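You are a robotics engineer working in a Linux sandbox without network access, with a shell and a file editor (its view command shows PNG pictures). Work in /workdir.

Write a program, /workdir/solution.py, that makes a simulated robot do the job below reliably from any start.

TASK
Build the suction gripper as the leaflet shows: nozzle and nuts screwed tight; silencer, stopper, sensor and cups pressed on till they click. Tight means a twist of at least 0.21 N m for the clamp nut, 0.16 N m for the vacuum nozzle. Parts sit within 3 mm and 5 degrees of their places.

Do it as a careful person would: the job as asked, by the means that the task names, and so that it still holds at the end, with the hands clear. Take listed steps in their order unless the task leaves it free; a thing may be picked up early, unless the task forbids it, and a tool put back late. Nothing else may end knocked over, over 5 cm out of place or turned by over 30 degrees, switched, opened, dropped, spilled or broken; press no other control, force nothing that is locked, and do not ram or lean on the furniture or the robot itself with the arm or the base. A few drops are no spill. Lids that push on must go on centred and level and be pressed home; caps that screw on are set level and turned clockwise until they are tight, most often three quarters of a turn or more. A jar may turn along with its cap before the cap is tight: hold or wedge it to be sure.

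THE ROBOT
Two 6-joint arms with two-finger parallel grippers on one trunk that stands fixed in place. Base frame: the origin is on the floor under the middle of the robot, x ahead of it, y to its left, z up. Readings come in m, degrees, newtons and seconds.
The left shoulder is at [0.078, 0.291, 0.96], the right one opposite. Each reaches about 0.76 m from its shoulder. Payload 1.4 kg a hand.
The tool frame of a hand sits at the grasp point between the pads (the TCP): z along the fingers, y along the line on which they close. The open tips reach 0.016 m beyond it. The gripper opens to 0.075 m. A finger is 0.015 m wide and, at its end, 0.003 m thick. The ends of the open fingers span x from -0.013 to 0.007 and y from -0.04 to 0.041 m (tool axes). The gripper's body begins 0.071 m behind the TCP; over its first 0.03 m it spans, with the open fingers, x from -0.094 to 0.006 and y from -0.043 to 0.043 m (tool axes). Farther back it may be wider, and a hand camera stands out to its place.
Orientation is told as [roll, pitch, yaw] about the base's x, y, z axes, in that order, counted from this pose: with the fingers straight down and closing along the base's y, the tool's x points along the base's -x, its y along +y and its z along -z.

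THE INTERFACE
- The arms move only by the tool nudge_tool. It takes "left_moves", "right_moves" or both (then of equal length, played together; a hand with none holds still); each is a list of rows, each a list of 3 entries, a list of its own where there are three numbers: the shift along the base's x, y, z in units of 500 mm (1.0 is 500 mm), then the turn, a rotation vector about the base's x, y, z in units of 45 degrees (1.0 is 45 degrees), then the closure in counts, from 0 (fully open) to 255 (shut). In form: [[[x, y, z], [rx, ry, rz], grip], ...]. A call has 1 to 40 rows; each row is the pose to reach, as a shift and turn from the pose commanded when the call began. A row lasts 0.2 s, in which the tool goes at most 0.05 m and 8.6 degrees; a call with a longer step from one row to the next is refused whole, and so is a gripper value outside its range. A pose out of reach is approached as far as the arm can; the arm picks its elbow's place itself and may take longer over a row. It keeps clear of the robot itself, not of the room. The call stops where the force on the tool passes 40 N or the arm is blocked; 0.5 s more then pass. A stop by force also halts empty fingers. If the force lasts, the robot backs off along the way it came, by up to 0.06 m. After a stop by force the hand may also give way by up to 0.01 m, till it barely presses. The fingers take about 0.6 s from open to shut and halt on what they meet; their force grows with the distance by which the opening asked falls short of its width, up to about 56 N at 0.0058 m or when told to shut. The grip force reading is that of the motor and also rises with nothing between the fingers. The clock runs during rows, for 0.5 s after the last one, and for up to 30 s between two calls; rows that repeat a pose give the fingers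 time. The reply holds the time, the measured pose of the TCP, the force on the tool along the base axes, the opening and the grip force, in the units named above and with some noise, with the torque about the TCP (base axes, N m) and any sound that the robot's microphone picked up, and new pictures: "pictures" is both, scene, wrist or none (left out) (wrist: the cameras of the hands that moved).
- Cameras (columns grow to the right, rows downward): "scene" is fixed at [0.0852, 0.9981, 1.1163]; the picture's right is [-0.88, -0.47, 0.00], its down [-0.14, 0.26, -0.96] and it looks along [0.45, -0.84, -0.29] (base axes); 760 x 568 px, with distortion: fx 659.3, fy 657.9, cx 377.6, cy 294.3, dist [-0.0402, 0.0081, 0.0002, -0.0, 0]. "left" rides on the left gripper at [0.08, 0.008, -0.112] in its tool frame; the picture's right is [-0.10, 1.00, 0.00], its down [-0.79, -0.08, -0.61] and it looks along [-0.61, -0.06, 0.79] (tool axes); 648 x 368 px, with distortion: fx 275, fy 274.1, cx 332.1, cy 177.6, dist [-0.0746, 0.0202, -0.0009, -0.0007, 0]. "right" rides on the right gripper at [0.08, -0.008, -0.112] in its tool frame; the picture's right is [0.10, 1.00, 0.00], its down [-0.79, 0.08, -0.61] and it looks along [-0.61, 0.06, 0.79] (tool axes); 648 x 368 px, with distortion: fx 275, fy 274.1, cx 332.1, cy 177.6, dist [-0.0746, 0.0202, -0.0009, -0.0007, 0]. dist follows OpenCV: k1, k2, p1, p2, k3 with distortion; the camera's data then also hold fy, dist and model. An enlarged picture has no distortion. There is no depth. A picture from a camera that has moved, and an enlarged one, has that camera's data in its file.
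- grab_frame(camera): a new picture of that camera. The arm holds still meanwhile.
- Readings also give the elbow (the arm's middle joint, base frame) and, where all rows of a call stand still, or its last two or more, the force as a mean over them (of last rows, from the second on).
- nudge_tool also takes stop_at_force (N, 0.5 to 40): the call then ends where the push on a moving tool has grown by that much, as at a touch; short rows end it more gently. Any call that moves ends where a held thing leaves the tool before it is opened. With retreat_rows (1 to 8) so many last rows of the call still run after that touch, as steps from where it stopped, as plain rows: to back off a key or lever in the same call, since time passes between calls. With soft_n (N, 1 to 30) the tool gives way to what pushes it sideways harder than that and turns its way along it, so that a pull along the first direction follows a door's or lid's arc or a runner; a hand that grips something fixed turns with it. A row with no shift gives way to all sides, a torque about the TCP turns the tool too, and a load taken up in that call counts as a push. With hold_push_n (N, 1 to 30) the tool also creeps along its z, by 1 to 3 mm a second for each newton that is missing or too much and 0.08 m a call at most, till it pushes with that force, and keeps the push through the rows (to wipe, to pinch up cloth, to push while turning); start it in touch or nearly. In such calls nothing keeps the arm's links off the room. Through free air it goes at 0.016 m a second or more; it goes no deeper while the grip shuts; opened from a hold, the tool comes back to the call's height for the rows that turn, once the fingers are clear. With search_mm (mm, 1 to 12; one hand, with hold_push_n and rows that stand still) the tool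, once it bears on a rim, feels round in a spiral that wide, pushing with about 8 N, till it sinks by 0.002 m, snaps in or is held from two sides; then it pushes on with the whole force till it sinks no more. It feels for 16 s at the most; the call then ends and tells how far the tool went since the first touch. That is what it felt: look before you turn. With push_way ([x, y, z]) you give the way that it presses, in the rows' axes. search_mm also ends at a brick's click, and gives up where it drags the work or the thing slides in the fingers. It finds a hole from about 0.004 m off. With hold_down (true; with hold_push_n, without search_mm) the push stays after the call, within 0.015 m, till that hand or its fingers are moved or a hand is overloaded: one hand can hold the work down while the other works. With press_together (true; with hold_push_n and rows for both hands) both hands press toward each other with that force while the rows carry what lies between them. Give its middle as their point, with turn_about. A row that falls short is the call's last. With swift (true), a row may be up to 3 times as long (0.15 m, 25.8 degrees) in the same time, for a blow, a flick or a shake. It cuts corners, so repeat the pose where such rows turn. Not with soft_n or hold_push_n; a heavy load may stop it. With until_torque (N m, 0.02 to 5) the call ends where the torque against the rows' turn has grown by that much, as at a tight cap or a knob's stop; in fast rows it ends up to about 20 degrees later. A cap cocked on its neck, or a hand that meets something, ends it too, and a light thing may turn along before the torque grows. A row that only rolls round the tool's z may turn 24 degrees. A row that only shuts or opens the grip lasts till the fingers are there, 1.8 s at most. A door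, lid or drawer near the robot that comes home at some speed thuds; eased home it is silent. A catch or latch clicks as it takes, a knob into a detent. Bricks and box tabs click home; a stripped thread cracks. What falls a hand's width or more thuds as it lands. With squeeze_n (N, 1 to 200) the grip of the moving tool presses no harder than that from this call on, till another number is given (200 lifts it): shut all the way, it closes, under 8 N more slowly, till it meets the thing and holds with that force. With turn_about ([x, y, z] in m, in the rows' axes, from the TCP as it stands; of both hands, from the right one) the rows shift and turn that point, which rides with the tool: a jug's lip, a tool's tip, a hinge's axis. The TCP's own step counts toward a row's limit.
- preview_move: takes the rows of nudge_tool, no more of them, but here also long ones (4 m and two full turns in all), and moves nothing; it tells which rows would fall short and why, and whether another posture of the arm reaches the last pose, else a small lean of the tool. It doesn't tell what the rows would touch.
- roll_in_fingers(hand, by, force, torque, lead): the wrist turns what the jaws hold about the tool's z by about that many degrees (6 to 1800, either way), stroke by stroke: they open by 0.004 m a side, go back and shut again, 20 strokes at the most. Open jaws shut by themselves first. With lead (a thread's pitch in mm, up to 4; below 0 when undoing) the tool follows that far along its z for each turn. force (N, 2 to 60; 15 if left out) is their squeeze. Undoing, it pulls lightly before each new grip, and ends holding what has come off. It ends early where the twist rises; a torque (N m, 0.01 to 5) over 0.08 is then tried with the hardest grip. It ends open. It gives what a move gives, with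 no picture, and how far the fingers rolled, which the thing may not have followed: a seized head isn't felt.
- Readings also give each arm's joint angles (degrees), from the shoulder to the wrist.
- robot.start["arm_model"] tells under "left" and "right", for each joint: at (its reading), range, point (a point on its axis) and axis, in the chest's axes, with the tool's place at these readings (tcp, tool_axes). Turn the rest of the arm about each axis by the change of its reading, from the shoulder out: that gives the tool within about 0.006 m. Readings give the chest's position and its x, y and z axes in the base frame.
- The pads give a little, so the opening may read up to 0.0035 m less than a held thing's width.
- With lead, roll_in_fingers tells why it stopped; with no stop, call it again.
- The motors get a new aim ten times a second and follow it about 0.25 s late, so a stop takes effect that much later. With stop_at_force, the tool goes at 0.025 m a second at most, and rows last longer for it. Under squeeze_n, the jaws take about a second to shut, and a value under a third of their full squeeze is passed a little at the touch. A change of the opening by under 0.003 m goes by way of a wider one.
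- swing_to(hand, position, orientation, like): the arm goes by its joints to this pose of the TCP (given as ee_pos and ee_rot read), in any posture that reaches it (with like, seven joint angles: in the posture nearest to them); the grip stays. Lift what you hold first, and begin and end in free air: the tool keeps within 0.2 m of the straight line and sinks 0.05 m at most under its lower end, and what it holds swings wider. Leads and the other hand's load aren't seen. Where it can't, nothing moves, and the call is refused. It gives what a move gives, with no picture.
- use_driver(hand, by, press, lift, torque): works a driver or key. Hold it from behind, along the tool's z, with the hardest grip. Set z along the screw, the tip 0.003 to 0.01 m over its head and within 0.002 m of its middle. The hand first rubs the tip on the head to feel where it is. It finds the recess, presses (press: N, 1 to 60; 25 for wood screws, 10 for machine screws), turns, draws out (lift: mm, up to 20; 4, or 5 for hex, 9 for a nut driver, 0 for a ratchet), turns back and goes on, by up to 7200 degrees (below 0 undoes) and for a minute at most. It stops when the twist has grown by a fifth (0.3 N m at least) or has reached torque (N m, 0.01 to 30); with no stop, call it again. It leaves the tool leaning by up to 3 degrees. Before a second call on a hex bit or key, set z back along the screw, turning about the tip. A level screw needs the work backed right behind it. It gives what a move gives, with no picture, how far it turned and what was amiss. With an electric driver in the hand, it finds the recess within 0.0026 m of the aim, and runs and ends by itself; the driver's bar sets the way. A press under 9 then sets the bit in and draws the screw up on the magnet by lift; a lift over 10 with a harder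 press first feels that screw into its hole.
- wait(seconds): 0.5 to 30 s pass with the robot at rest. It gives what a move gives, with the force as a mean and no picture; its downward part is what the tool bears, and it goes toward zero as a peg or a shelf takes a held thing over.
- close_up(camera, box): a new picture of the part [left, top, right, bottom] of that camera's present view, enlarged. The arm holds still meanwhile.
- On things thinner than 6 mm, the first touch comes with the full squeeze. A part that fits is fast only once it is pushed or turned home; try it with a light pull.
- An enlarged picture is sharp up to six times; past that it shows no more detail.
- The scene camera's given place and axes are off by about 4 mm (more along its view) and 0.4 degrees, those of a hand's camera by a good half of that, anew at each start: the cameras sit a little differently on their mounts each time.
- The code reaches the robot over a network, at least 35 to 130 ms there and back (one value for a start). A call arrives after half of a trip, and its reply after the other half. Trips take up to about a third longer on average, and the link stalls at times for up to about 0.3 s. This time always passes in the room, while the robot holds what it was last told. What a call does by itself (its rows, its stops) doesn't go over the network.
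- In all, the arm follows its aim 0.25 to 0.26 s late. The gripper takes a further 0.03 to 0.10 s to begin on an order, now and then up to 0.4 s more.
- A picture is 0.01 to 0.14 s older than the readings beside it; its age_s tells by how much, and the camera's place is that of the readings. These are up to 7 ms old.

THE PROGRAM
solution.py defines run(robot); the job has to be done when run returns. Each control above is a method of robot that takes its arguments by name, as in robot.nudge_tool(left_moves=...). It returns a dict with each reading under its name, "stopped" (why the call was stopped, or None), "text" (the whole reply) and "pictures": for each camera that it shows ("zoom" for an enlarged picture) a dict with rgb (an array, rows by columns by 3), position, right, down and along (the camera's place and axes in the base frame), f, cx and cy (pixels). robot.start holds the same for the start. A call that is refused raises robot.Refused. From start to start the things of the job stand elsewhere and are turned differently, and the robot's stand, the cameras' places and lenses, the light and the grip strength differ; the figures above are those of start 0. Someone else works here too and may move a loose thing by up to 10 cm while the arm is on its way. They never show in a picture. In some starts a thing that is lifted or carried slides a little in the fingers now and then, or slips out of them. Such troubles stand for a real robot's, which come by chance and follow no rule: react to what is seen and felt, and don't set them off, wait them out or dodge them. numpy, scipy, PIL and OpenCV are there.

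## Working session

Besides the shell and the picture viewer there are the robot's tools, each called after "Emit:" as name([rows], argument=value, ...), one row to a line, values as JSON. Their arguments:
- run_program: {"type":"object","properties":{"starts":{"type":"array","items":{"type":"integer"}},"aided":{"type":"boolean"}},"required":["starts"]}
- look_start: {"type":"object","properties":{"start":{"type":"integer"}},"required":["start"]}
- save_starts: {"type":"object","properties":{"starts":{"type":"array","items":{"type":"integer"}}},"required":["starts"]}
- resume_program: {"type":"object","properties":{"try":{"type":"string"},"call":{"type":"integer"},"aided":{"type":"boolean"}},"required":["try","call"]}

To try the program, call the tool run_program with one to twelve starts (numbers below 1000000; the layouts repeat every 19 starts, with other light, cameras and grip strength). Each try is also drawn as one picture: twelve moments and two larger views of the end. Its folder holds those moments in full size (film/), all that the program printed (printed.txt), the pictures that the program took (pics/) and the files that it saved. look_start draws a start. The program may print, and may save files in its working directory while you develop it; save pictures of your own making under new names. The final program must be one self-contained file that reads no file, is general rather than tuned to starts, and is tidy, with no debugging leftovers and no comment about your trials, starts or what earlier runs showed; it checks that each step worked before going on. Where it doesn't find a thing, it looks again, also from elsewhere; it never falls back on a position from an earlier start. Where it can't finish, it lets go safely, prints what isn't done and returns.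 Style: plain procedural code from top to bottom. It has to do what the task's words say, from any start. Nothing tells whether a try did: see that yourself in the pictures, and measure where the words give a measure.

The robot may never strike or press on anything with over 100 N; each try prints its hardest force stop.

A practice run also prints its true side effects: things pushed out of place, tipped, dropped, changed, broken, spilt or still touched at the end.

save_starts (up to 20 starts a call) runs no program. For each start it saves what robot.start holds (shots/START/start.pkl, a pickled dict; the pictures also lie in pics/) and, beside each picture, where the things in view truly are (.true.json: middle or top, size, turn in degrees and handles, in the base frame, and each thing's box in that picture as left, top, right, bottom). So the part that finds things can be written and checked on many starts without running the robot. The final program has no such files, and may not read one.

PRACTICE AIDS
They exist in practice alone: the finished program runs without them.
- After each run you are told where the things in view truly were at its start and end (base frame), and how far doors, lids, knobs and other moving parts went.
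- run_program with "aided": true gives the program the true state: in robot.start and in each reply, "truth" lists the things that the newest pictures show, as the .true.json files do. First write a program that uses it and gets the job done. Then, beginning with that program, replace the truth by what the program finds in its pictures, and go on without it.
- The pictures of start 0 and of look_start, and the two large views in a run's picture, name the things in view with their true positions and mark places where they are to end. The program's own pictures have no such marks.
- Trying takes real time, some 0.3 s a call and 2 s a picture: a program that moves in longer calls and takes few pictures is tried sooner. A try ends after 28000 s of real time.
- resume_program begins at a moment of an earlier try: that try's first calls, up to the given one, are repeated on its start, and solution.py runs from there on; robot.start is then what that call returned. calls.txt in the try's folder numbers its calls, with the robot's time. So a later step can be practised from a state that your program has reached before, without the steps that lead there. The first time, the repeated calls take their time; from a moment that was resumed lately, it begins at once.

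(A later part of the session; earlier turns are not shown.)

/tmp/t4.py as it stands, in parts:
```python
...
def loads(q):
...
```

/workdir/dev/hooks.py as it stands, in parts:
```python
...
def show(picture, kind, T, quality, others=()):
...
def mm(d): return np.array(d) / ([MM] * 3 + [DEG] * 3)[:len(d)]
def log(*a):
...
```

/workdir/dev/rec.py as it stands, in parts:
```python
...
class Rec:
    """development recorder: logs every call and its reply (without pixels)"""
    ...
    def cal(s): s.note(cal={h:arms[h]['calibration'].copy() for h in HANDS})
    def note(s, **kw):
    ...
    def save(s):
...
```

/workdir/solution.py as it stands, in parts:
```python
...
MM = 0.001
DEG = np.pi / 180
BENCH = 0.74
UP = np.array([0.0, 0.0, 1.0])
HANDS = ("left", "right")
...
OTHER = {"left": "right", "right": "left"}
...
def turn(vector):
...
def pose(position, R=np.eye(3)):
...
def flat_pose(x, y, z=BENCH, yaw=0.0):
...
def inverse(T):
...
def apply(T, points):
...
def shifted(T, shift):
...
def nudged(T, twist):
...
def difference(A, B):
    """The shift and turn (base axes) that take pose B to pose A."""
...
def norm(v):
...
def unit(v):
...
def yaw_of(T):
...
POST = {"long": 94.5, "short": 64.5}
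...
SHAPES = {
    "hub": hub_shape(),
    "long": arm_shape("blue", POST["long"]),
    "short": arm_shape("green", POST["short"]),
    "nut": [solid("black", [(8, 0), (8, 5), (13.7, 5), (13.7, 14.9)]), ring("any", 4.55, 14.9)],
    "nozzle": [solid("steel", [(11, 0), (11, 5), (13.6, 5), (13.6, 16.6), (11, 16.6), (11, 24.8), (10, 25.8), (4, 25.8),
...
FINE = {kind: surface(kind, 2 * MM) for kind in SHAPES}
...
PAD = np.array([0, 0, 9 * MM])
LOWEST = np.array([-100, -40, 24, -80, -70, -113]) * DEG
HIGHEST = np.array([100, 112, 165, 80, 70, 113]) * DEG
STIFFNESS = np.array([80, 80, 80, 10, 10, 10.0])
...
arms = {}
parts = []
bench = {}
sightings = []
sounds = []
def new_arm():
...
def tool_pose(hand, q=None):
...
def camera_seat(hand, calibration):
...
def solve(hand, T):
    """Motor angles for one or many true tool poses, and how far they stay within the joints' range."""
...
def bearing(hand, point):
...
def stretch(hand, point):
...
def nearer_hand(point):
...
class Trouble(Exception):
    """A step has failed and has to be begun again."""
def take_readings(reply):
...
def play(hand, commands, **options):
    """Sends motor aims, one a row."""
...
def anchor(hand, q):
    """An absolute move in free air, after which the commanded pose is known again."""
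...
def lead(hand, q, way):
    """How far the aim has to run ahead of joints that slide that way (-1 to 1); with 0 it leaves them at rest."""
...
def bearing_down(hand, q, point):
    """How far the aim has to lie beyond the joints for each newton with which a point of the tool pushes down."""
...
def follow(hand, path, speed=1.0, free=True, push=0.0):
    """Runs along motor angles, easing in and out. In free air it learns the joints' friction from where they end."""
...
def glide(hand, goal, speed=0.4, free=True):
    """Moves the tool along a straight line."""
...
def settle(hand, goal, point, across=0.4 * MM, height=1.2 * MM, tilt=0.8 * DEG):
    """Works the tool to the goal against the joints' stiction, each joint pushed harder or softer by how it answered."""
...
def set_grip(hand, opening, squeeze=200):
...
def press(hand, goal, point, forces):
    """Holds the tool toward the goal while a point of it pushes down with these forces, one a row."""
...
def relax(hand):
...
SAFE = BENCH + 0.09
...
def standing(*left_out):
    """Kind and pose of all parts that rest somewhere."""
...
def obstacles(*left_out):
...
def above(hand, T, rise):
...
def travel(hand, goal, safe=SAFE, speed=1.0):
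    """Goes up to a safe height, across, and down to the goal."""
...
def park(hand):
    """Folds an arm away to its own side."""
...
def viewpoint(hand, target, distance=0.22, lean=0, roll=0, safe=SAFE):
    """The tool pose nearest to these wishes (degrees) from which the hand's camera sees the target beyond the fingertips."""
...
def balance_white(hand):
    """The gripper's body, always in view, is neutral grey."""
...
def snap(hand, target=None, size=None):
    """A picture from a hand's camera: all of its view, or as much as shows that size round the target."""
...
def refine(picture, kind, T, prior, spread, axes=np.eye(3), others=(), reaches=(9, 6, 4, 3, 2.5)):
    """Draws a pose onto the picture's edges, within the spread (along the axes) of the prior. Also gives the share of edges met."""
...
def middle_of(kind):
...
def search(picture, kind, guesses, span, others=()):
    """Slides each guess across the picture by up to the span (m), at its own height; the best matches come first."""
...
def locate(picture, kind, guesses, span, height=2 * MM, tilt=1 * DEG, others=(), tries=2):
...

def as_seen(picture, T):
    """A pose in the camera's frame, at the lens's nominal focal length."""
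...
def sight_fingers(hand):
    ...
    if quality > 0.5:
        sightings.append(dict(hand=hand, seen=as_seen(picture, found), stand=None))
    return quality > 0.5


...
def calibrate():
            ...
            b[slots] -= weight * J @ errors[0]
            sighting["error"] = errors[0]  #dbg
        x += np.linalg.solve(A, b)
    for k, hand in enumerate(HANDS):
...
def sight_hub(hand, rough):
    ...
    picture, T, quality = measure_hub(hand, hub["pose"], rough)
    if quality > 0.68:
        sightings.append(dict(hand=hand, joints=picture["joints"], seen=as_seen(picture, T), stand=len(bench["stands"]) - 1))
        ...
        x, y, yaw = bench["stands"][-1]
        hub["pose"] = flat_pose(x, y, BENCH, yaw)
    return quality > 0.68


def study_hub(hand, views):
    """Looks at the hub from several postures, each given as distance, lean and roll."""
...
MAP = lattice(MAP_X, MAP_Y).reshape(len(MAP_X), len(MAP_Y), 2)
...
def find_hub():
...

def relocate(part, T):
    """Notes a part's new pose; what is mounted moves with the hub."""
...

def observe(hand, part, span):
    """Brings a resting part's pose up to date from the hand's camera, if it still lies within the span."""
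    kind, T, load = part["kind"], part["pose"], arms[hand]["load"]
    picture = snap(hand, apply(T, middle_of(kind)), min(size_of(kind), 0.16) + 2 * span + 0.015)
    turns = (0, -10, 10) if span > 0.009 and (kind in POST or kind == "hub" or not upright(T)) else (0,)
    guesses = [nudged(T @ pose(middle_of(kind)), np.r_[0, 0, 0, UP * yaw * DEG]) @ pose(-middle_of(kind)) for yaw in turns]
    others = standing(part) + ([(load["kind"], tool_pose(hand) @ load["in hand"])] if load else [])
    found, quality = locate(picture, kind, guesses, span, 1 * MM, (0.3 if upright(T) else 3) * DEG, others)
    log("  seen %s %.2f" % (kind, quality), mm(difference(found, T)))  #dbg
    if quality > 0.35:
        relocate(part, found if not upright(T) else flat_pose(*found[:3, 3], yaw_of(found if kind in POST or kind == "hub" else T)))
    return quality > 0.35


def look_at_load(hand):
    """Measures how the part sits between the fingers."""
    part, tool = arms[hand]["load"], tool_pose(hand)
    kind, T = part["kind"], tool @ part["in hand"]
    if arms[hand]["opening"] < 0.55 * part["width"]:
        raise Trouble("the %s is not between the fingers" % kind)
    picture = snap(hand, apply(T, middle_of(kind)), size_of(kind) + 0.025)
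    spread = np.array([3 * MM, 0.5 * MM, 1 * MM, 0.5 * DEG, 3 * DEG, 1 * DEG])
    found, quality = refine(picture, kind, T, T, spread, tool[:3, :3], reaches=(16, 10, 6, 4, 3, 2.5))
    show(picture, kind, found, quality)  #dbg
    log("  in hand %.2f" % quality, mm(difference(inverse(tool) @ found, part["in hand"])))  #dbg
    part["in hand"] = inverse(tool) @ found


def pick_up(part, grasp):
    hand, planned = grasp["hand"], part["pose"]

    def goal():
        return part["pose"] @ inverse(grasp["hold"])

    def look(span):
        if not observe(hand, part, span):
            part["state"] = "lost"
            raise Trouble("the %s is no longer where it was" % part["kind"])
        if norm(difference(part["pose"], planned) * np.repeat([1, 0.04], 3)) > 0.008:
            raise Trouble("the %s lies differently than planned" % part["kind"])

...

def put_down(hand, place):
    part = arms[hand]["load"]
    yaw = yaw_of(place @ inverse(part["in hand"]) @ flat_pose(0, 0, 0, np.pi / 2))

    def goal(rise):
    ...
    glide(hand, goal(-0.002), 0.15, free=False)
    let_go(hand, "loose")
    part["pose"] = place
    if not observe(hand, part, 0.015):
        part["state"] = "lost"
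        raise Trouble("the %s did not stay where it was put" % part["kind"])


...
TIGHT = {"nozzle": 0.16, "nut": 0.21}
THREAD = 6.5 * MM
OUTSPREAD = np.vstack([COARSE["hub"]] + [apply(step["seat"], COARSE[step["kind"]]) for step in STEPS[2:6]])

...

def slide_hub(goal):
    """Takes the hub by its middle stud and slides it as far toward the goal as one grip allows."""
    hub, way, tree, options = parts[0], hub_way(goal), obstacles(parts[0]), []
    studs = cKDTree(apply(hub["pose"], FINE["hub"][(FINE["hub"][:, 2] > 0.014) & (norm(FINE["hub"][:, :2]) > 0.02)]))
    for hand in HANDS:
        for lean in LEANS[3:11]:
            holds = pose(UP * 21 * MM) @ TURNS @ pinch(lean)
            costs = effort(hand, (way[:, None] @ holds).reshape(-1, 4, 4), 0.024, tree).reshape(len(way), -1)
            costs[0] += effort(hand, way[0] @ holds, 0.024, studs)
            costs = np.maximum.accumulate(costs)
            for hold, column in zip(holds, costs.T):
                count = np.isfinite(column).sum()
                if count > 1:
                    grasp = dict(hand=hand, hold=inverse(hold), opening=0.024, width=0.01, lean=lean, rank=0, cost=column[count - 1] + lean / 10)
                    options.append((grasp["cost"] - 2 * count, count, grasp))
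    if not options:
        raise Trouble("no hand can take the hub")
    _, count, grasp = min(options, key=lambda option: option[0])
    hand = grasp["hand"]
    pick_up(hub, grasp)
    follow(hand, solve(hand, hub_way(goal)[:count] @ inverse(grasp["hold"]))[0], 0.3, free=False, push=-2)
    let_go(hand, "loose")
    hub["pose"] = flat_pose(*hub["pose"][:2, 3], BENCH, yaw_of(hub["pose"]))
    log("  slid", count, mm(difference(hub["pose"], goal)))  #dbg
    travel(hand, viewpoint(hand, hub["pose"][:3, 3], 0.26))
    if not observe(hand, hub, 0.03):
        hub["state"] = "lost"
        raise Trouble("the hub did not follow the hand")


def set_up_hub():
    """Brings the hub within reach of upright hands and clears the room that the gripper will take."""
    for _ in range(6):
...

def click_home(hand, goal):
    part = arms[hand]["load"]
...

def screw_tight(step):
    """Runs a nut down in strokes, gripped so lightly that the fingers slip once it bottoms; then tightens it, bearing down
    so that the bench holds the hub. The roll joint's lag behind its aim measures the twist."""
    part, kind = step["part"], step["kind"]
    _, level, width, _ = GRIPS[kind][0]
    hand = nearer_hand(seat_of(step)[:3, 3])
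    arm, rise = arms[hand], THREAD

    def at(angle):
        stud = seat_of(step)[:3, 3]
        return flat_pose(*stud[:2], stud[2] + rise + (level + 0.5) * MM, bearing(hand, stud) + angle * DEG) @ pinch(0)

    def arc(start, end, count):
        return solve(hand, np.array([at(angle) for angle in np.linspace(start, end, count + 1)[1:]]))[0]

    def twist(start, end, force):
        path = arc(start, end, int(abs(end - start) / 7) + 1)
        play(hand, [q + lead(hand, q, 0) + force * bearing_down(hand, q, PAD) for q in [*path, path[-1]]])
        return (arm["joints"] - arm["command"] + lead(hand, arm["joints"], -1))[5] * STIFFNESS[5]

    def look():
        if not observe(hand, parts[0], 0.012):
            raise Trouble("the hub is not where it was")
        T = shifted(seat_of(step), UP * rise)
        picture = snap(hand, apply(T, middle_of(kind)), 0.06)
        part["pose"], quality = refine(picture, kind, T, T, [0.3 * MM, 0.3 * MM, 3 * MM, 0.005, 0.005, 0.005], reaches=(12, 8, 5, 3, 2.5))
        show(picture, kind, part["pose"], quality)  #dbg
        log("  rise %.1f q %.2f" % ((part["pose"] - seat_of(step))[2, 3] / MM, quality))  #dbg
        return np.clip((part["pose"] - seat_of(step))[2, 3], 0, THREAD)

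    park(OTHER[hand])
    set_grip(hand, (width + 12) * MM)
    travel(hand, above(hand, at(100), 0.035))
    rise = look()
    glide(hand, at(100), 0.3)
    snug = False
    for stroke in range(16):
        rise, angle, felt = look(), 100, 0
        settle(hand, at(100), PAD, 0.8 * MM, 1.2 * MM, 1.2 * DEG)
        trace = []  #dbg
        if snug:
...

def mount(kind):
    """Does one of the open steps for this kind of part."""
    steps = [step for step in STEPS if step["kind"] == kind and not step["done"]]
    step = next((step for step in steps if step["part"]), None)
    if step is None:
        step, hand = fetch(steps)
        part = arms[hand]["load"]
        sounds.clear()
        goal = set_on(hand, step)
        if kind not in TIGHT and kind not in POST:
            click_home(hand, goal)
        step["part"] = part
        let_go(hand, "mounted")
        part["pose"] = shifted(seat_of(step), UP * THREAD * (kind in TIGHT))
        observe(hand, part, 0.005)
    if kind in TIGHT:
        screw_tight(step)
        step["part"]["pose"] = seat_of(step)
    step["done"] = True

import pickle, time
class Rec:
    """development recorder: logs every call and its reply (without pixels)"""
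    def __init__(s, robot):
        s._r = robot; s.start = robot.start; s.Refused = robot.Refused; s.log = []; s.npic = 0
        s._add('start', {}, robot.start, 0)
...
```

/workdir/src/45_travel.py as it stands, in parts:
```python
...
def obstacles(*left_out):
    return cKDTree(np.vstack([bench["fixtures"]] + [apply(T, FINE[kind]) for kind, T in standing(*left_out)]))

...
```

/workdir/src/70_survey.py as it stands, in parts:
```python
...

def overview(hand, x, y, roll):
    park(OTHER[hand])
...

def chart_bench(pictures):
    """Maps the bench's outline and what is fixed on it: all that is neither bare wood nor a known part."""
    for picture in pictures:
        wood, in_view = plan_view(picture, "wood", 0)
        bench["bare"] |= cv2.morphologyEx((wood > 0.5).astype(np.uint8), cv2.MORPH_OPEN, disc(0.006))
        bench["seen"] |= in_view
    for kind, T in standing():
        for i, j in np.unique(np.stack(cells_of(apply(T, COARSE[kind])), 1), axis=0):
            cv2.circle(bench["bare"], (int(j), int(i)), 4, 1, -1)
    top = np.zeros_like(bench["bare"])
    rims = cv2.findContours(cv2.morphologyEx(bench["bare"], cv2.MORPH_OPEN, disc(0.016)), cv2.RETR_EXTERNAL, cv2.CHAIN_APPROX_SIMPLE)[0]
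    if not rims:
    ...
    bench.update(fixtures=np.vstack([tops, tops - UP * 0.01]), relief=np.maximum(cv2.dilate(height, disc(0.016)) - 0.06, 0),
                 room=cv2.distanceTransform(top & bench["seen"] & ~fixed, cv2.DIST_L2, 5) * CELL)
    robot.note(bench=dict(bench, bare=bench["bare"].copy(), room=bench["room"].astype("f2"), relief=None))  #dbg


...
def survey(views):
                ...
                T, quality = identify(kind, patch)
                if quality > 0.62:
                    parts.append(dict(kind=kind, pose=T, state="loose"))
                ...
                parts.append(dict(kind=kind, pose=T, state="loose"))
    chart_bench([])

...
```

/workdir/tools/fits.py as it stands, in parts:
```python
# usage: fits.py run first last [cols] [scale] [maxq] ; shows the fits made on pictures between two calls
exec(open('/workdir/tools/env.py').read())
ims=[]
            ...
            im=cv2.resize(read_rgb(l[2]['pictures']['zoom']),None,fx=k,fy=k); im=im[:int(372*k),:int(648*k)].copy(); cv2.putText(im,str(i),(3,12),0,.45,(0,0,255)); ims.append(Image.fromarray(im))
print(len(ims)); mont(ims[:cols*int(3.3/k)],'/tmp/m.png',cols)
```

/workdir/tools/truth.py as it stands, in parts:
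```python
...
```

```bash
cd /workdir && python3 - <<'E'
import sys; sys.path.insert(0,'/workdir/tools')
from ed import *
func(80,'relocate','''
def mounted():
    return [part for part in parts if part["state"] == "mounted"]


def relocate(part, T):
    """Notes a part's new pose. What is mounted moves with the hub, and is looked for together with it."""
    for other in mounted() if part is parts[0] else []:
        other["pose"] = T @ inverse(part["pose"]) @ other["pose"]
    part["pose"] = T
    SHAPES["assembly"] = SHAPES["hub"] + [dict(piece, frame=inverse(parts[0]["pose"]) @ other["pose"] @ piece["frame"])
                                          for other in mounted() for piece in SHAPES[other["kind"]]]


def in_the_way(hand, part):
    """What may hide a part from a hand's camera."""
    load = arms[hand]["load"]
    return standing(part, *(mounted() if part is parts[0] else [])) + ([(load["kind"], tool_pose(hand) @ load["in hand"])] if load else [])
''')
func(80,'observe','''
def observe(hand, part, span):
    """Brings a loose part's pose up to date from the hand's camera, if it still lies within the span."""
    kind, T = "assembly" if part is parts[0] else part["kind"], part["pose"]
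    has_heading = kind in POST or part is parts[0] or not upright(T)
    if upright(T):
        T = flat_pose(*T[:2, 3], BENCH, yaw_of(T))
    middle = pose(middle_of(kind))
    picture = snap(hand, (T @ middle)[:3, 3], min(size_of(kind), 0.16) + 2 * span + 0.015)
    guesses = [nudged(T @ middle, np.r_[0, 0, 0, UP * yaw * DEG]) @ inverse(middle) for yaw in ((0, -10, 10) if has_heading else (0,))]
    found, quality = locate(picture, kind, guesses, span, 1.5 * MM, (0.3 if upright(T) else 3) * DEG, in_the_way(hand, part))
    log("  seen %s %.2f" % (kind, quality), mm(difference(found, T)))  #dbg
    if quality > 0.38:
        relocate(part, flat_pose(*found[:3, 3], yaw_of(found if has_heading else T)) if upright(T) else found)
    return quality > 0.38


def look_over(hand, part):
    """Observes a loose part from where it is in plain view, and from other sides if need be."""
    park(OTHER[hand])
    for roll in (0, 60, -60):
        travel(hand, viewpoint(hand, apply(part["pose"], middle_of(part["kind"])), 0.2 + size_of(part["kind"]) / 4, 0, roll))
        if observe(hand, part, 0.03):
            return
    part["state"] = "lost"
    raise Trouble("the %s is no longer where it was" % part["kind"])
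''')
func(80,'look_at_load','''
def look_at_load(hand):
    """Measures how the part sits between the fingers; tells whether it was seen there."""
    part, tool = arms[hand]["load"], tool_pose(hand)
    kind, T = part["kind"], tool @ part["in hand"]
    if not is_holding(hand):
        raise Trouble("the %s is not between the fingers" % kind)
    picture = snap(hand, apply(T, middle_of(kind)), size_of(kind) + 0.03)
    spread = np.array([3 * MM, 0.5 * MM, 1 * MM, 0.5 * DEG, 3 * DEG, 1 * DEG])
    found, quality = refine(picture, kind, T, T, spread, tool[:3, :3], slack=3 * MM)
    if quality < 0.6:
        slips = [tool @ pose(PAD + UP * sunk, turn([0, swing * DEG, 0])) @ pose(-PAD) @ part["in hand"]
                 for sunk in (0, 0.004, 0.008) for swing in range(-30, 31, 10)]
        for G in search(picture, kind, slips, 0.008)[:3]:
            slipped, better = refine(picture, kind, G, G, 2 * spread, tool[:3, :3], slack=3 * MM)
            if better > quality + 0.05:
                found, quality = slipped, better
    show(picture, kind, found, quality)  #dbg
    log("  in hand %.2f" % quality, mm(difference(inverse(tool) @ found, part["in hand"])))  #dbg
    if quality > 0.3:
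        part["in hand"] = inverse(tool) @ found
    return quality > 0.3
''')
sub(80,'''def look_at_load(hand):''','''def is_holding(hand):
    return arms[hand]["opening"] > 0.004


def look_at_load(hand):''')
sub(80,'''        if not observe(hand, part, span):
            part["state"] = "lost"
            raise Trouble("the %s is no longer where it was" % part["kind"])
''','''        if not observe(hand, part, span):
            here = tool_pose(hand)
            look_over(hand, part)
            travel(hand, here)
''')
func(80,'let_go','''
def let_go(hand, state, place):
    part = arms[hand]["load"]
    arms[hand]["load"], part["state"] = None, state
    relocate(part, place)
    relax(hand)
    set_grip(hand, part["width"] + 0.011)
    withdraw(hand)
''')
sub(80,'''    let_go(hand, "loose")
    part["pose"] = place
    if not observe(hand, part, 0.015):
        part["state"] = "lost"
        raise Trouble("the %s did not stay where it was put" % part["kind"])
''','''    let_go(hand, "loose", place)
    if not observe(hand, part, 0.015):
        look_over(hand, part)
''')
sub(80,'''def put_down(hand, place):
    part = arms[hand]["load"]
''','''def put_down(hand, place):
    part = arms[hand]["load"]
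    part["pose"] = place
''')
func(90,'slide_hub','''
def slide_hub(goal):
    """Takes the hub by its middle stud, or by the tight nozzle, and slides it as far toward the goal as one grip allows."""
    hub, way, tree, options = parts[0], hub_way(goal), obstacles(parts[0], *mounted()), []
    points = np.vstack([apply(inverse(hub["pose"]) @ part["pose"], FINE[part["kind"]]) for part in [hub] + mounted()])
    studs = cKDTree(apply(hub["pose"], points[(points[:, 2] > 0.014) & (norm(points[:, :2]) > 0.02)]))
    level, width = (0.023, 0.027) if STEPS[1]["part"] else (0.021, 0.01)
    for hand in HANDS:
        for lean in LEANS[3:11]:
            holds = pose(UP * level) @ TURNS @ pinch(lean)
            costs = effort(hand, (way[:, None] @ holds).reshape(-1, 4, 4), width + 0.014, tree).reshape(len(way), -1)
            costs[0] += effort(hand, way[0] @ holds, width + 0.014, studs)
            for hold, column in zip(holds, np.maximum.accumulate(costs).T):
                count = np.isfinite(column).sum()
                if count > 1:
                    cost = column[count - 1] + lean / 10 - 2 * count
                    options.append(dict(hand=hand, hold=inverse(hold), opening=width + 0.014, width=width, lean=lean, rank=0, cost=cost, count=count))
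    if not options:
        raise Trouble("no hand can take the hub")
    grasp = min(options, key=lambda option: option["cost"])
    hand = grasp["hand"]
    pick_up(hub, grasp)
    follow(hand, solve(hand, hub_way(goal)[:grasp["count"]] @ inverse(grasp["hold"]))[0], 0.3, free=False, push=-2)
    release_hub(hand)
    log("  slid", grasp["count"], mm(difference(hub["pose"], goal)))  #dbg


def release_hub(hand):
    T = tool_pose(hand) @ parts[0]["in hand"]
    let_go(hand, "loose", flat_pose(*T[:2, 3], BENCH, yaw_of(T)))
    look_over(hand, parts[0])
''')
func(90,'set_on','''
def aim_at(hand, step):
    """A close look round a seat, to set right what little its place may be off."""
    hub, seat = parts[0], seat_of(step)
    picture = snap(hand, seat[:3, 3], 0.11)
    found, quality = refine(picture, "assembly", hub["pose"], hub["pose"], [1.5 * MM] * 3 + [0.1 * DEG, 0.1 * DEG, 0.4 * DEG],
                            others=in_the_way(hand, hub), slack=3 * MM)
    show(picture, "assembly", found, quality, in_the_way(hand, hub))  #dbg
    log("  aim %.2f" % quality, mm(difference(found @ inverse(hub["pose"]) @ seat, seat)))  #dbg
    if quality > 0.3:
        level = flat_pose(0, 0, 0, yaw_of(found))
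        relocate(hub, shifted(level, ((found - level) @ inverse(hub["pose"]) @ seat)[:3, 3]))


def set_on(hand, step):
    """Lowers the held part onto its stud or into its hole, as far as it goes without force."""
    part, kind, depth = arms[hand]["load"], step["kind"], step["depth"]
    rest, offset = THREAD if kind in TIGHT else MM, np.zeros(3)

    def goal(rise):
        return shifted(seat_of(step), UP * rise + offset) @ spin @ inverse(part["in hand"])

    def height():
        log("  at", mm(difference(tool_pose(hand) @ part["in hand"], shifted(seat_of(step), offset) @ spin)))  #dbg
        return (tool_pose(hand) @ part["in hand"] - seat_of(step))[2, 3] - offset[2]

    def check_grip():
        seen = look_at_load(hand)
        best, cost = approach(step, hand, part["in hand"], part["width"] - 2 * MM, obstacles())
        if not seen or not np.isfinite(cost):
            raise Trouble("the %s sits badly between the fingers" % kind)
        return best

    spin = check_grip()
    travel(hand, above(hand, goal(depth), 0.025))
    for aside in (0, 1.5 * MM, -3 * MM, 0):
        glide(hand, goal(depth + 0.007), 0.25)
        check_grip()
        aim_at(hand, step)
        point = part["in hand"][:3, 3]
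        settle(hand, goal(depth + 0.004), point)
        glide(hand, goal(depth - 0.006), 0.15, free=False)
        for radius in (0.004, 0.008):
            if height() > depth - 0.003:
                wiggle(hand, goal(depth - 0.003), point, radius, 2)
        if height() < depth - 0.0025:
            glide(hand, goal(rest - 0.004), 0.15, free=False)
            for radius, force in ((0.003, 3), (0.005, 4), (0.007, 6)):
                if height() > rest + 1.3 * MM and not clicked():
                    wiggle(hand, goal(rest), point, radius, force)
            if height() < rest + (3 if kind in PRESSED else 1.5) * MM or clicked():
                return goal(0)
        # The camera is least sure along its line of sight; the height of the touch tells how far it was out.
        sight = tool_pose(hand)[:3, :3] @ (point - camera_seat(hand, arms[hand]["calibration"])[:3, 3])
        early = height() - depth
        offset = offset + (sight * min(early, 5 * MM) / sight[2] if early > 1.5 * MM else aside * unit(sight * [1, 1, 0]))
        relax(hand)
    raise Trouble("the %s does not go on" % kind)
''')
func(90,'click_home','''
def clicked():
    return any("snap" in sound or "click" in sound for sound in sounds)


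def click_home(hand, goal):
    part = arms[hand]["load"]
    for force in (4, 8, 11, 14, 18, 22, 26):
        if not clicked():
            press(hand, goal, part["in hand"][:3, 3], [force - 2, force, force])
            log("  press", force, mm(difference(tool_pose(hand), goal)))  #dbg
    if not clicked():
        relax(hand)
        raise Trouble("the %s did not click" % part["kind"])


def inspect(hand, step):
    """Measures a part that has been put on, from where the hub has just been observed: how high it sits, and an arm's turn."""
    part, kind, T = step["part"], step["kind"], step["part"]["pose"]
    picture = snap(hand, apply(T, middle_of(kind)), size_of(kind) + 0.03)
    prior = shifted(seat_of(step), UP * (T - seat_of(step))[2, 3])
    spread = [0.3 * MM, 0.3 * MM, (3 if kind in TIGHT else 0.3) * MM, 0.1 * DEG, 0.1 * DEG, 3 * DEG]
    found, quality = refine(picture, kind, T, prior, spread, others=standing(part), slack=4 * MM)
    show(picture, kind, found, quality, standing(part))  #dbg
    log("  inspect %s %.2f" % (kind, quality), mm(difference(found, seat_of(step))))  #dbg
    if quality > 0.3 and kind not in PRESSED:
        relocate(part, found if kind in POST else shifted(prior, UP * (found - prior)[2, 3]))
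    return quality > 0.3


def confirm(step):
    """Makes sure by sight that a part is on its seat."""
    hand = nearer_hand(seat_of(step)[:3, 3])
    look_over(hand, parts[0])
    for roll in (60, -60, None):
        if inspect(hand, step):
            return
        if roll:
            travel(hand, viewpoint(hand, seat_of(step)[:3, 3], 0.22, 0, roll))
            observe(hand, parts[0], 0.012)
    step["part"]["state"] = "lost"
    step.update(part=None, done=False)
    raise Trouble("the %s is not on its seat" % step["kind"])
''')
func(90,'screw_tight','''
def screw_tight(step):
    """Runs a nut down in quick, lightly gripped strokes until it is nearly home. Then turns it on bit by bit, bearing down
    so that the bench holds the hub, while the roll joint's lag behind its aim measures the twist."""
    part, kind = step["part"], step["kind"]
    _, level, width, _ = GRIPS[kind][0]
    hand = min(HANDS, key=lambda hand: abs(stretch(hand, seat_of(step)[:3, 3]) - 0.34))
    arm = arms[hand]

    def rise():
        return np.clip((part["pose"] - seat_of(step))[2, 3], 0, THREAD)

    def at(angle):
        stud = seat_of(step)[:3, 3]
        return flat_pose(*stud[:2], stud[2] + rise() + (level + 0.5) * MM, bearing(hand, stud) + angle * DEG) @ pinch(0)

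    def arc(start, end):
        return solve(hand, np.array([at(angle) for angle in np.linspace(start, end, int(abs(end - start) / 8) + 2)[1:]]))[0]

    def look():
        if not (observe(hand, parts[0], 0.012) and inspect(hand, step)):
            raise Trouble("the %s is not where it was" % kind)

    def tighten():
        """One firm stroke. Gives the angle reached and whether the twist has stayed well over what is asked."""
        angle, twists = 100, [0, 0]
        set_grip(hand, 0)
        press(hand, at(angle), PAD, [5, 10, 15, 20])
        while angle > -98 and min(twists[-2:]) < TIGHT[kind] + 0.16 and twists[-1] < 0.5:
            turn_by = 7 if max(twists[-2:]) < 0.16 and angle < 95 else 3
            q = arc(angle, angle - turn_by)[-1]
            play(hand, [q + lead(hand, q, 0) + 20 * bearing_down(hand, q, PAD)] * 2)
            twists.append((arm["joints"] - arm["command"] + lead(hand, q, -1))[5] * STIFFNESS[5])
            angle -= turn_by
        log("  twists", np.array(twists[2:]))  #dbg
        relax(hand)
        return angle, angle > -98

    park(OTHER[hand])
    set_grip(hand, (width + 12) * MM)
    travel(hand, above(hand, at(100), 0.035))
    look()
    glide(hand, at(100), 0.3)
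    rises = []
    for stroke in range(14):
        look()
        rises.append(rise())
        settle(hand, at(100), PAD, 0.8 * MM, 1.2 * MM, 1.2 * DEG)
        if min(rises) < 1.9 * MM or stroke > 6:
            angle, tight = tighten()
        else:
            angle, tight = -100, False
            set_grip(hand, 0, 9)
            follow(hand, arc(100, angle), free=False, push=3 if rise() > THREAD - 2 * MM else 1)
        set_grip(hand, (width + 12) * MM)
        if tight:
            relocate(part, seat_of(step))
            step["done"] = True
            return withdraw(hand)
        follow(hand, arc(angle, 100))
    raise Trouble("the %s does not come tight" % kind)
''')
func(90,'mount','''
def mount(kind):
    """Does one of the open steps for this kind of part."""
    steps = [step for step in STEPS if step["kind"] == kind and not step["done"]]
    step = next((step for step in steps if step["part"]), None)
    if step is None:
        step, hand = fetch(steps)
        look_over(hand, parts[0])
        if step["host"]:
            inspect(hand, STEPS[step["host"]])
        sounds.clear()
        try:
            goal = set_on(hand, step)
            if kind in PRESSED:
                click_home(hand, goal)
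        except Trouble:
            if not (kind in PRESSED and clicked()):
                raise
        step["part"] = arms[hand]["load"]
        let_go(hand, "mounted", shifted(seat_of(step), UP * THREAD * (kind in TIGHT)))
    confirm(step)
    if kind in TIGHT:
        screw_tight(step)
    step["done"] = True
''')
sub(90,'''THREAD = 6.5 * MM
''','''PRESSED = ("silencer", "stopper", "sensor", "cup")
THREAD = 6.2 * MM
''')
sub(90,'others=standing(part), slack=4 * MM','others=in_the_way(hand, part), slack=4 * MM')
func(60,'study_hub','''
def good_sightings(hand):
    return sum(sighting["hand"] == hand and sighting["stand"] is not None and sighting["miss"] < 7 for sighting in sightings)


def study_hub(hand):
    """Looks at the hub from several postures."""
    park(OTHER[hand])
    for distance, lean, roll in POSTURES:
        rough = good_sightings(hand) < 3
        safe = SAFE + 0.02 * rough
        travel(hand, viewpoint(hand, parts[0]["pose"][:3, 3], distance, lean, roll, safe), safe)
        if not any(sighting["hand"] == hand and sighting["stand"] is None for sighting in sightings):
            set_grip(hand, 0.075)
            sight_fingers(hand)
        sight_hub(hand, rough)
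    log("studied", hand, good_sightings(hand), np.array([s["miss"] for s in sightings if s["hand"] == hand]))  #dbg
    robot.cal()  #dbg
    if good_sightings(hand) < 6:
        parts[0]["state"] = "lost"
        raise Trouble("the %s arm's views of the hub do not agree" % hand)
''')
sub(60,'''            sighting["error"] = errors[0]  #dbg
''','''            sighting["miss"] = norm(errors[0])
''')
sub(60,'''def as_seen(''','''# Distance (m), lean and roll (degrees) of the views.
POSTURES = [(0.3, 15, 0), (0.24, 0, 50), (0.22, 15, 90), (0.22, 0, 0), (0.24, 0, -50), (0.22, 15, -90), (0.3, 40, 0), (0.36, 25, 0)]


def as_seen(''')
sub(60,'''        sightings.append(dict(hand=hand, seen=as_seen(picture, found), stand=None))
    return quality > 0.5
''','''        sightings.append(dict(hand=hand, seen=as_seen(picture, found), stand=None))
        calibrate()
''')
sub(60,'''        hub["pose"] = flat_pose(x, y, BENCH, yaw)
    return quality > 0.68
''','''        hub["pose"] = flat_pose(x, y, BENCH, yaw)
''')
sub(60,'if quality > 0.68:','if quality > 0.62:')
E
cat > src/95_job.py <<'E'


# ---------------------------------------------------------------- the job

def wake_up():
    blank = np.zeros(MAP.shape[:2], np.uint8)
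    bench.update(bare=blank.copy(), seen=blank.copy(), relief=blank, stands=[])
    parts[:] = [dict(kind="hub", pose=flat_pose(0.5, 0.1), state="lost")]
    sightings.clear()
    for step in STEPS:
        step.update(part=None, done=False)
    STEPS[0].update(part=parts[0], done=True)
    relocate(parts[0], parts[0]["pose"])
    for hand in HANDS:
        arms[hand] = new_arm()
        balance_white(hand)
    take_readings(robot.start)
    for hand in HANDS:
        anchor(hand, np.clip(arms[hand]["joints"], LOWEST, HIGHEST))
        sight_fingers(hand)


def free_hand(hand):
    """After a mishap: puts back what the hand still holds, or notes where it was lost."""
    arm, part = arms[hand], arms[hand]["load"]
    if part is parts[0]:
        return release_hub(hand)
    if part:
        set_grip(hand, 0)
        if is_holding(hand):
            withdraw(hand)
            return put_down(hand, part["pose"])
        part.update(state="lost", pose=tool_pose(hand) @ part["in hand"])
        arm["load"] = None
    if tool_pose(hand)[2, 3] < SAFE:
        if is_holding(hand) and arm["grip"] == 255:
            set_grip(hand, arm["opening"] + 0.013)
        withdraw(hand)


def take_stock(attempt):
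    """Frees the hands, finds all that is not known to be anywhere, and readies the hub."""
    for hand in HANDS:
        free_hand(hand)
    hub = parts[0]
    tour = [(hand, x + 0.04 * np.sin(attempt), y + 0.05 * np.sin(2 * attempt), roll + 40 * np.sin(4 * attempt)) for hand, x, y, roll in TOUR]
    if hub["state"] == "lost":
        relocate(hub, find_hub(tour))
        hub["state"] = "loose"
        bench["stands"].append(np.r_[hub["pose"][:2, 3], yaw_of(hub["pose"])])
    for hand in HANDS:
        if good_sightings(hand) < 6:
            study_hub(hand)
    gone = [part for part in parts if part["state"] == "lost"]
    parts[:] = [part for part in parts if part["state"] != "lost"]
    for part in gone:
        survey(views_round(part["pose"][:3, 3]))
    if any(missing(kind) for kind in NEEDED):
        survey(tour[::-1])
        log("missing", {kind: missing(kind) for kind in NEEDED if missing(kind)})  #dbg
        checkpoint("survey")  #dbg
    set_up_hub()


def open_steps():
    return [step["kind"] for step in STEPS if not step["done"]]


def build():
    setbacks = 0
    while open_steps() and setbacks < 12:
        try:
            take_stock(setbacks)
            while open_steps():
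                checkpoint(str(17 - len(open_steps())))  #dbg
                mount(open_steps()[0])
                setbacks = 0
        except (Trouble, robot.Refused) as trouble:
            print("Beginning again:", trouble)
            log("TROUBLE", trouble)  #dbg
            setbacks += 1


def run(the_robot):
    global robot
    robot = the_robot
    wake_up()
    build()
    for action in (free_hand, free_hand, park):
        for hand in HANDS:
            try:
                action(hand)
            except (Trouble, robot.Refused) as trouble:
                print("While clearing the hands:", trouble)
    print("Not done: " + ", ".join(open_steps()) if open_steps() else "The suction gripper is built.")
E
cat > dev/main.py <<'E'
import traceback, builtins
def print(*a):
    if not str(a[0]).startswith('Beginning'): builtins.print(*a)
_run,_wake=run,wake_up
def wake_up():
    if not STATE: return _wake()
    import base64,zlib
    a,p,b,s,lens,st=pickle.loads(zlib.decompress(base64.b64decode(STATE)))
    for x,y in zip(STEPS,st): x.update(part=y['part'],done=y['done'])
    arms.update(a); parts[:]=p; bench.update(b); sightings[:]=s
    bench['room']=bench['room']*MM; bench['relief']=bench['relief']*MM
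    relocate(parts[0],parts[0]['pose'])
    robot.start=dict(robot.start,pictures={h:dict(lens[h],rgb=np.zeros((368,648,3),'u1')) for h in HANDS})
    take_readings(robot.wait(seconds=0.5))
def checkpoint(name):
    take_readings(robot.wait(seconds=0.5))
    lens={h:{k:v for k,v in robot.start['pictures'][h].items() if k!='rgb'} for h in HANDS}
    b=dict(bench,**{k:np.clip(np.rint(bench[k]/MM),0,255).astype('u1') for k in ('room','relief')})
    pickle.dump((arms,parts,b,sightings,lens,STEPS),open('state_%s.pkl'%name,'wb'))
    log('== checkpoint',name)
    if name==STOP: raise KeyboardInterrupt
def run(r):
    global robot
    robot=Rec(r)
    try: _run(robot)
    except KeyboardInterrupt: pass
    except Exception:
        log(traceback.format_exc()); print("CRASH",traceback.format_exc()[-100:])
    finally:
        robot.save(); log('end',open_steps())
        print('troubles',open('trace.txt').read().count('TROUBLE'))
E
cat > tools/build.py <<'E'
# build.py final | build.py [dev files] [state.pkl] [stop=NAME]
import sys, glob, base64, zlib
src=''.join(open(f).read() for f in sorted(glob.glob('/workdir/src/*.py')))
A=sys.argv[1:]
if A==['final']:
    out=''.join(l for l in src.splitlines(True) if not l.rstrip().endswith('#dbg'))
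else:
    st=[f for f in A if f.endswith('.pkl')]; stop=[f[5:] for f in A if f.startswith('stop=')]
    out=src+'\n'+''.join(open('/workdir/'+f).read() for f in ['dev/rec.py','dev/hooks.py','dev/main.py']+[f for f in A if f.endswith('.py')])
    out+='\nSTOP=%r\nSTATE=%r\n'%(stop[0] if stop else None,base64.b64encode(zlib.compress(open(st[0],'rb').read())) if st else None)
open('/workdir/solution.py','w').write(out); compile(out,'solution.py','exec')
E
python3 -m pyflakes --version 2>/dev/null; cat runs/017_start13/printed.txt | head -5; df -h /workdir | tail -1; du -sh runs
```

```text
cup0.94 cup0.95 cup0.79 cup0.78 lon0.77 lon0.60 lon0.65 noz0.85 nut0.78 nut0.77 nut0.77 nut0.84 nut0.55 nut0.57 nut0.61 nut0.60 sen0.65 sho0.77 sho0.85 sil0.92 sto0.87
/dev/vda        252G  2.1G   80G   3% /
356M	runs
```

```bash
cd /workdir && cat >> tools/env.py <<'E'
def log(*a): print(*a)
def checkpoint(n): pass
def load_state(run,name):
    a,p,b,s,lens,st=pickle.load(open(glob.glob(f'/workdir/runs/{run}*')[0]+f'/state_{name}.pkl','rb'))
    for x,y in zip(STEPS,st): x.update(part=y['part'],done=y['done'])
    arms.update(a); parts[:]=p; bench.update(b); sightings[:]=s
    if 'relief' in b: bench['room']=b['room']*MM; bench['relief']=b['relief']*MM
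    relocate(parts[0],parts[0]['pose'])
COL=dict(hub=(255,255,255),long=(60,90,255),short=(0,200,0),nut=(0,0,0),cup=(255,128,0),nozzle=(0,255,255),silencer=(160,120,0),sensor=(255,255,0),stopper=(255,0,0))
def map_image(text=''):
    im=np.repeat(np.clip(bench['room']*6000,0,150)[...,None],3,2).astype('u1'); im[cells_of(bench['fixtures'])]=(255,0,255)
    for k,T in standing(): im[cells_of(apply(T,FINE[k]))]=COL[k]
    im=np.ascontiguousarray(im[::-1,::-1][40:,100:-100]); cv2.putText(im,text,(3,22),0,.8,(255,255,255),2); return Image.fromarray(im)
E
cat > /tmp/a.py <<'E'
exec(open('/workdir/tools/env.py').read())
L=load_log('017_start13'); setup(L); load_state('017','survey'); del parts[1:]
blank=np.zeros(MAP.shape[:2],np.uint8); bench.update(bare=blank.copy(),seen=blank.copy(),relief=blank)
pics=[pic_at(L,i) for i,l in enumerate(L) if l[2].get('overview')]
t=time.time(); chart_bench(pics); print(time.time()-t,len(bench['fixtures']))
for k in NEEDED: print(np.array(patches(pics,k))[:7,:2].round(2).tolist())
print(time.time()-t)
map_image().save('/tmp/m.png')
E
python3 /tmp/a.py
```

```text
0.8588540554046631 9856
patches long [0.57 0.47 0.43 0.42 0.38 0.35 0.34 0.14]
[[0.77, 0.41], [0.38, 0.22], [0.45, 0.22], [0.74, 0.38], [0.69, 0.34], [0.84, -0.52], [0.85, -0.41]]
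patches short [0.55 0.47 0.46 0.42]
[[0.37, 0.02], [0.59, 0.36], [0.39, 0.06], [0.62, 0.32]]
patches cup [0.75 0.7  0.69 0.64]
[[0.43, -0.43], [0.42, -0.13], [0.38, -0.26], [0.47, -0.35]]
patches sensor [0.57 0.35 0.22 0.14 0.14 0.14]
[[0.57, -0.17], [0.63, 0.31], [0.4, 0.08], [0.6, -0.14], [0.39, 0.05], [0.61, -0.17]]
patches stopper [0.57]
[[0.53, -0.14]]
patches silencer [0.51 0.5  0.47 0.43 0.26]
[[0.64, 0.31], [0.57, -0.37], [0.71, 0.35], [0.48, 0.22], [0.4, 0.08]]
patches nut [0.72 0.68 0.63 0.62 0.51 0.49 0.4  0.31 0.31 0.27 0.25 0.24]
[[0.48, 0.07], [0.41, 0.31], [0.45, 0.13], [0.55, -0.23], [0.84, -0.54], [0.85, -0.38], [0.85, -0.43]]
patches nozzle [0.55 0.45 0.44 0.43 0.43 0.42 0.41 0.4  0.37 0.37 0.36 0.35]
[[0.81, -0.34], [0.65, -0.01], [0.55, 0.0], [0.87, -0.63], [0.84, -0.54], [0.66, -0.44], [0.69, 0.17]]
8.771333456039429
```

View /tmp/m.png

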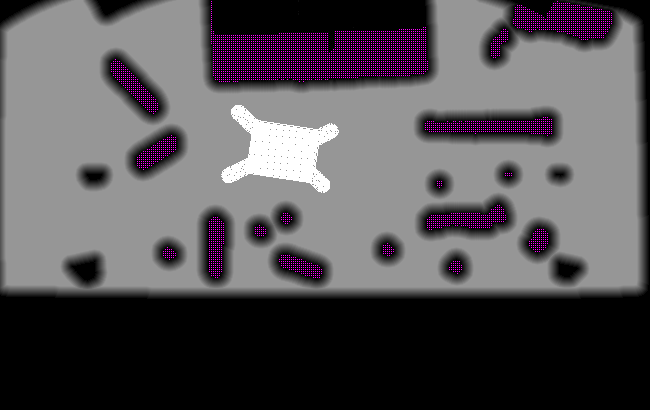

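```bash
cd /workdir && python3 - <<'E'
import sys; sys.path.insert(0,'/workdir/tools')
from ed import *
sub(70,'''    for picture in pictures:
        wood, in_view = plan_view(picture, "wood", 0)
        bench["bare"] |= cv2.morphologyEx((wood > 0.5).astype(np.uint8), cv2.MORPH_OPEN, disc(0.006))
        bench["seen"] |= in_view
    for kind, T in standing():
        for i, j in np.unique(np.stack(cells_of(apply(T, COARSE[kind])), 1), axis=0):
            cv2.circle(bench["bare"], (int(j), int(i)), 4, 1, -1)
    top = np.zeros_like(bench["bare"])
''','''    top, under = np.zeros_like(bench["bare"]), np.zeros_like(bench["bare"])
    for kind, T in standing():
        under[cells_of(apply(T, FINE[kind]))] = 1
        for picture in pictures:
            hull = cv2.convexHull(np.clip(project(picture, apply(T, FINE[kind])), -999, 1999).astype(np.int32))
            cv2.fillConvexPoly(picture["mask"], hull, 2)
    bench["bare"] |= cv2.dilate(under, disc(0.004))
    for picture in pictures:
        bench["seen"] |= plan_view(picture, "any", 0)[1]
''')
sub(70,'top & bench["seen"] & ~fixed, cv2.DIST_L2','top & cv2.morphologyEx(bench["bare"], cv2.MORPH_CLOSE, disc(0.006)), cv2.DIST_L2')
sub(70,'''    robot.note(bench=dict(bench, bare=bench["bare"].copy(), room=bench["room"].astype("f2"), relief=None))  #dbg
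''','')
sub(70,'''    chart_bench(pictures)

    def is_new''','''    for picture in pictures:
        bench["bare"] |= cv2.morphologyEx((plan_view(picture, "wood", 0)[0] > 0.5).astype(np.uint8), cv2.MORPH_OPEN, disc(0.006))

    def is_new''')
sub(70,'chart_bench([])','chart_bench(pictures)')
E
python3 tools/build.py
```

```text
(no output)
```

Emit:
run_program(starts=[0])

```text
start 0: the program crashed; ended at 42 s after 25 calls; force stops 0; side effects: none; picture: runs/018_start0/film.png
truly, at the start (base frame, m): hub plate middle [0.505, 0.158, 0.759], turned -90.0 degrees; long arm middle [0.502, 0.387, 0.76], turned -55.0 degrees; long arm middle [0.622, 0.521, 0.76], turned 39.0 degrees; short arm middle [0.658, 0.353, 0.76], turned 107.0 degrees; short arm middle [0.393, 0.513, 0.76], turned -112.0 degrees; clamp nut middle [0.615, 0.265, 0.747], turned -91.0 degrees; suction cup middle [0.467, -0.007, 0.753], turned 65.0 degrees; clamp nut middle [0.415, 0.421, 0.747], turned 28.0 degrees; suction cup middle [0.507, -0.095, 0.753], turned 131.0 degrees; clamp nut middle [0.386, 0.199, 0.747], turned -148.0 degrees; suction cup middle [0.6, -0.375, 0.753], turned 167.0 degrees; clamp nut middle [0.493, -0.211, 0.747], turned -66.0 degrees; suction cup middle [0.562, 0.006, 0.753], turned 153.0 degrees; vacuum nozzle middle [0.661, 0.103, 0.757], turned -27.0 degrees; silencer middle [0.326, -0.089, 0.752], turned -123.0 degrees; sheet sensor middle [0.436, -0.26, 0.769], turned -118.0 degrees
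truly, at the end (base frame, m): hub plate middle [0.505, 0.158, 0.759], turned -90.0 degrees; long arm middle [0.502, 0.387, 0.76], turned -55.0 degrees; long arm middle [0.622, 0.521, 0.76], turned 39.0 degrees; short arm middle [0.658, 0.353, 0.76], turned 107.0 degrees; short arm middle [0.393, 0.513, 0.76], turned -112.0 degrees; clamp nut middle [0.615, 0.265, 0.747], turned -91.0 degrees; suction cup middle [0.467, -0.007, 0.753], turned 65.0 degrees; clamp nut middle [0.415, 0.421, 0.747], turned 28.0 degrees; suction cup middle [0.507, -0.095, 0.753], turned 131.0 degrees; clamp nut middle [0.386, 0.199, 0.747], turned -148.0 degrees; suction cup middle [0.6, -0.375, 0.753], turned 167.0 degrees; clamp nut middle [0.493, -0.211, 0.747], turned -66.0 degrees; suction cup middle [0.562, 0.006, 0.753], turned 153.0 degrees; vacuum nozzle middle [0.661, 0.103, 0.757], turned -27.0 degrees; silencer middle [0.326, -0.089, 0.752], turned -123.0 degrees; sheet sensor middle [0.436, -0.26, 0.769], turned -118.0 degrees
Traceback (most recent call last):
  File "solution.py", line 1853, in run
    try: _run(robot)
         ~~~~^^^^^^^
  File "solution.py", line 1792, in run
    build()
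    ~~~~~^^
  File "solution.py", line 1777, in build
    take_stock(setbacks)
    ~~~~~~~~~~^^^^^^^^^^
  File "solution.py", line 1757, in take_stock
    study_hub(hand)
    ~~~~~~~~~^^^^^^
  File "solution.py", line 964, in study_hub
    log("studied", hand, good_sightings(hand), np.array([s["miss"] for s in sightings if s["hand"] == hand]))  #dbg
    ~~~^^^^^^^^^^^^^^^^^^^^^^^^^^^^^^^^^^^^^^^^^^^^^^^^^^^^^^^^^^^^^^^^^^^^^^^^^^^^^^^^^^^^^^^^^^^^^^^^^^^^^^
  File "solution.py", line 1828, in log
    with open('trace.txt','a') as f: print(len(robot.log)-1,'%.0fs'%(r[-1]['t'] if r else 0),*a,file=f)
                                     ~~~~~^^^^^^^^^^^^^^^^^^^^^^^^^^^^^^^^^^^^^^^^^^^^^^^^^^^^^^^^^^^^^
TypeError: print() got an unexpected keyword argument 'file'

During handling of the above exception, another exception occurred:

Traceback (most recent call last):
  File "solution.py", line 1856, in run
    log(traceback.format_exc()); print("CRASH",traceback.format_exc()[-100:])
    ~~~^^^^^^^^^^^^^^^^^^^^^^^^
  File "solution.py", line 1828, in log
    with open('trace.txt','a') as f: print(len(robot.log)-1,'%.0fs'%(r[-1]['t'] if r else 0),*a,file=f)
                                     ~~~~~^^^^^^^^^^^^^^^^^^^^^^^^^^^^^^^^^^^^^^^^^^^^^^^^^^^^^^^^^^^^^
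TypeError: print() got an unexpected keyword argument 'file'

During handling of the above exception, another exception occurred:

Traceback (most recent call last):
  File "solution.py", line 1858, in run
    robot.save(); log('end',open_steps())
                  ~~~^^^^^^^^^^^^^^^^^^^^
  File "solution.py", line 1828, in log
    with open('trace.txt','a') as f: print(len(robot.log)-1,'%.0fs'%(r[-1]['t'] if r else 0),*a,file=f)
                                     ~~~~~^^^^^^^^^^^^^^^^^^^^^^^^^^^^^^^^^^^^^^^^^^^^^^^^^^^^^^^^^^^^^
TypeError: print() got an unexpected keyword argument 'file'
```

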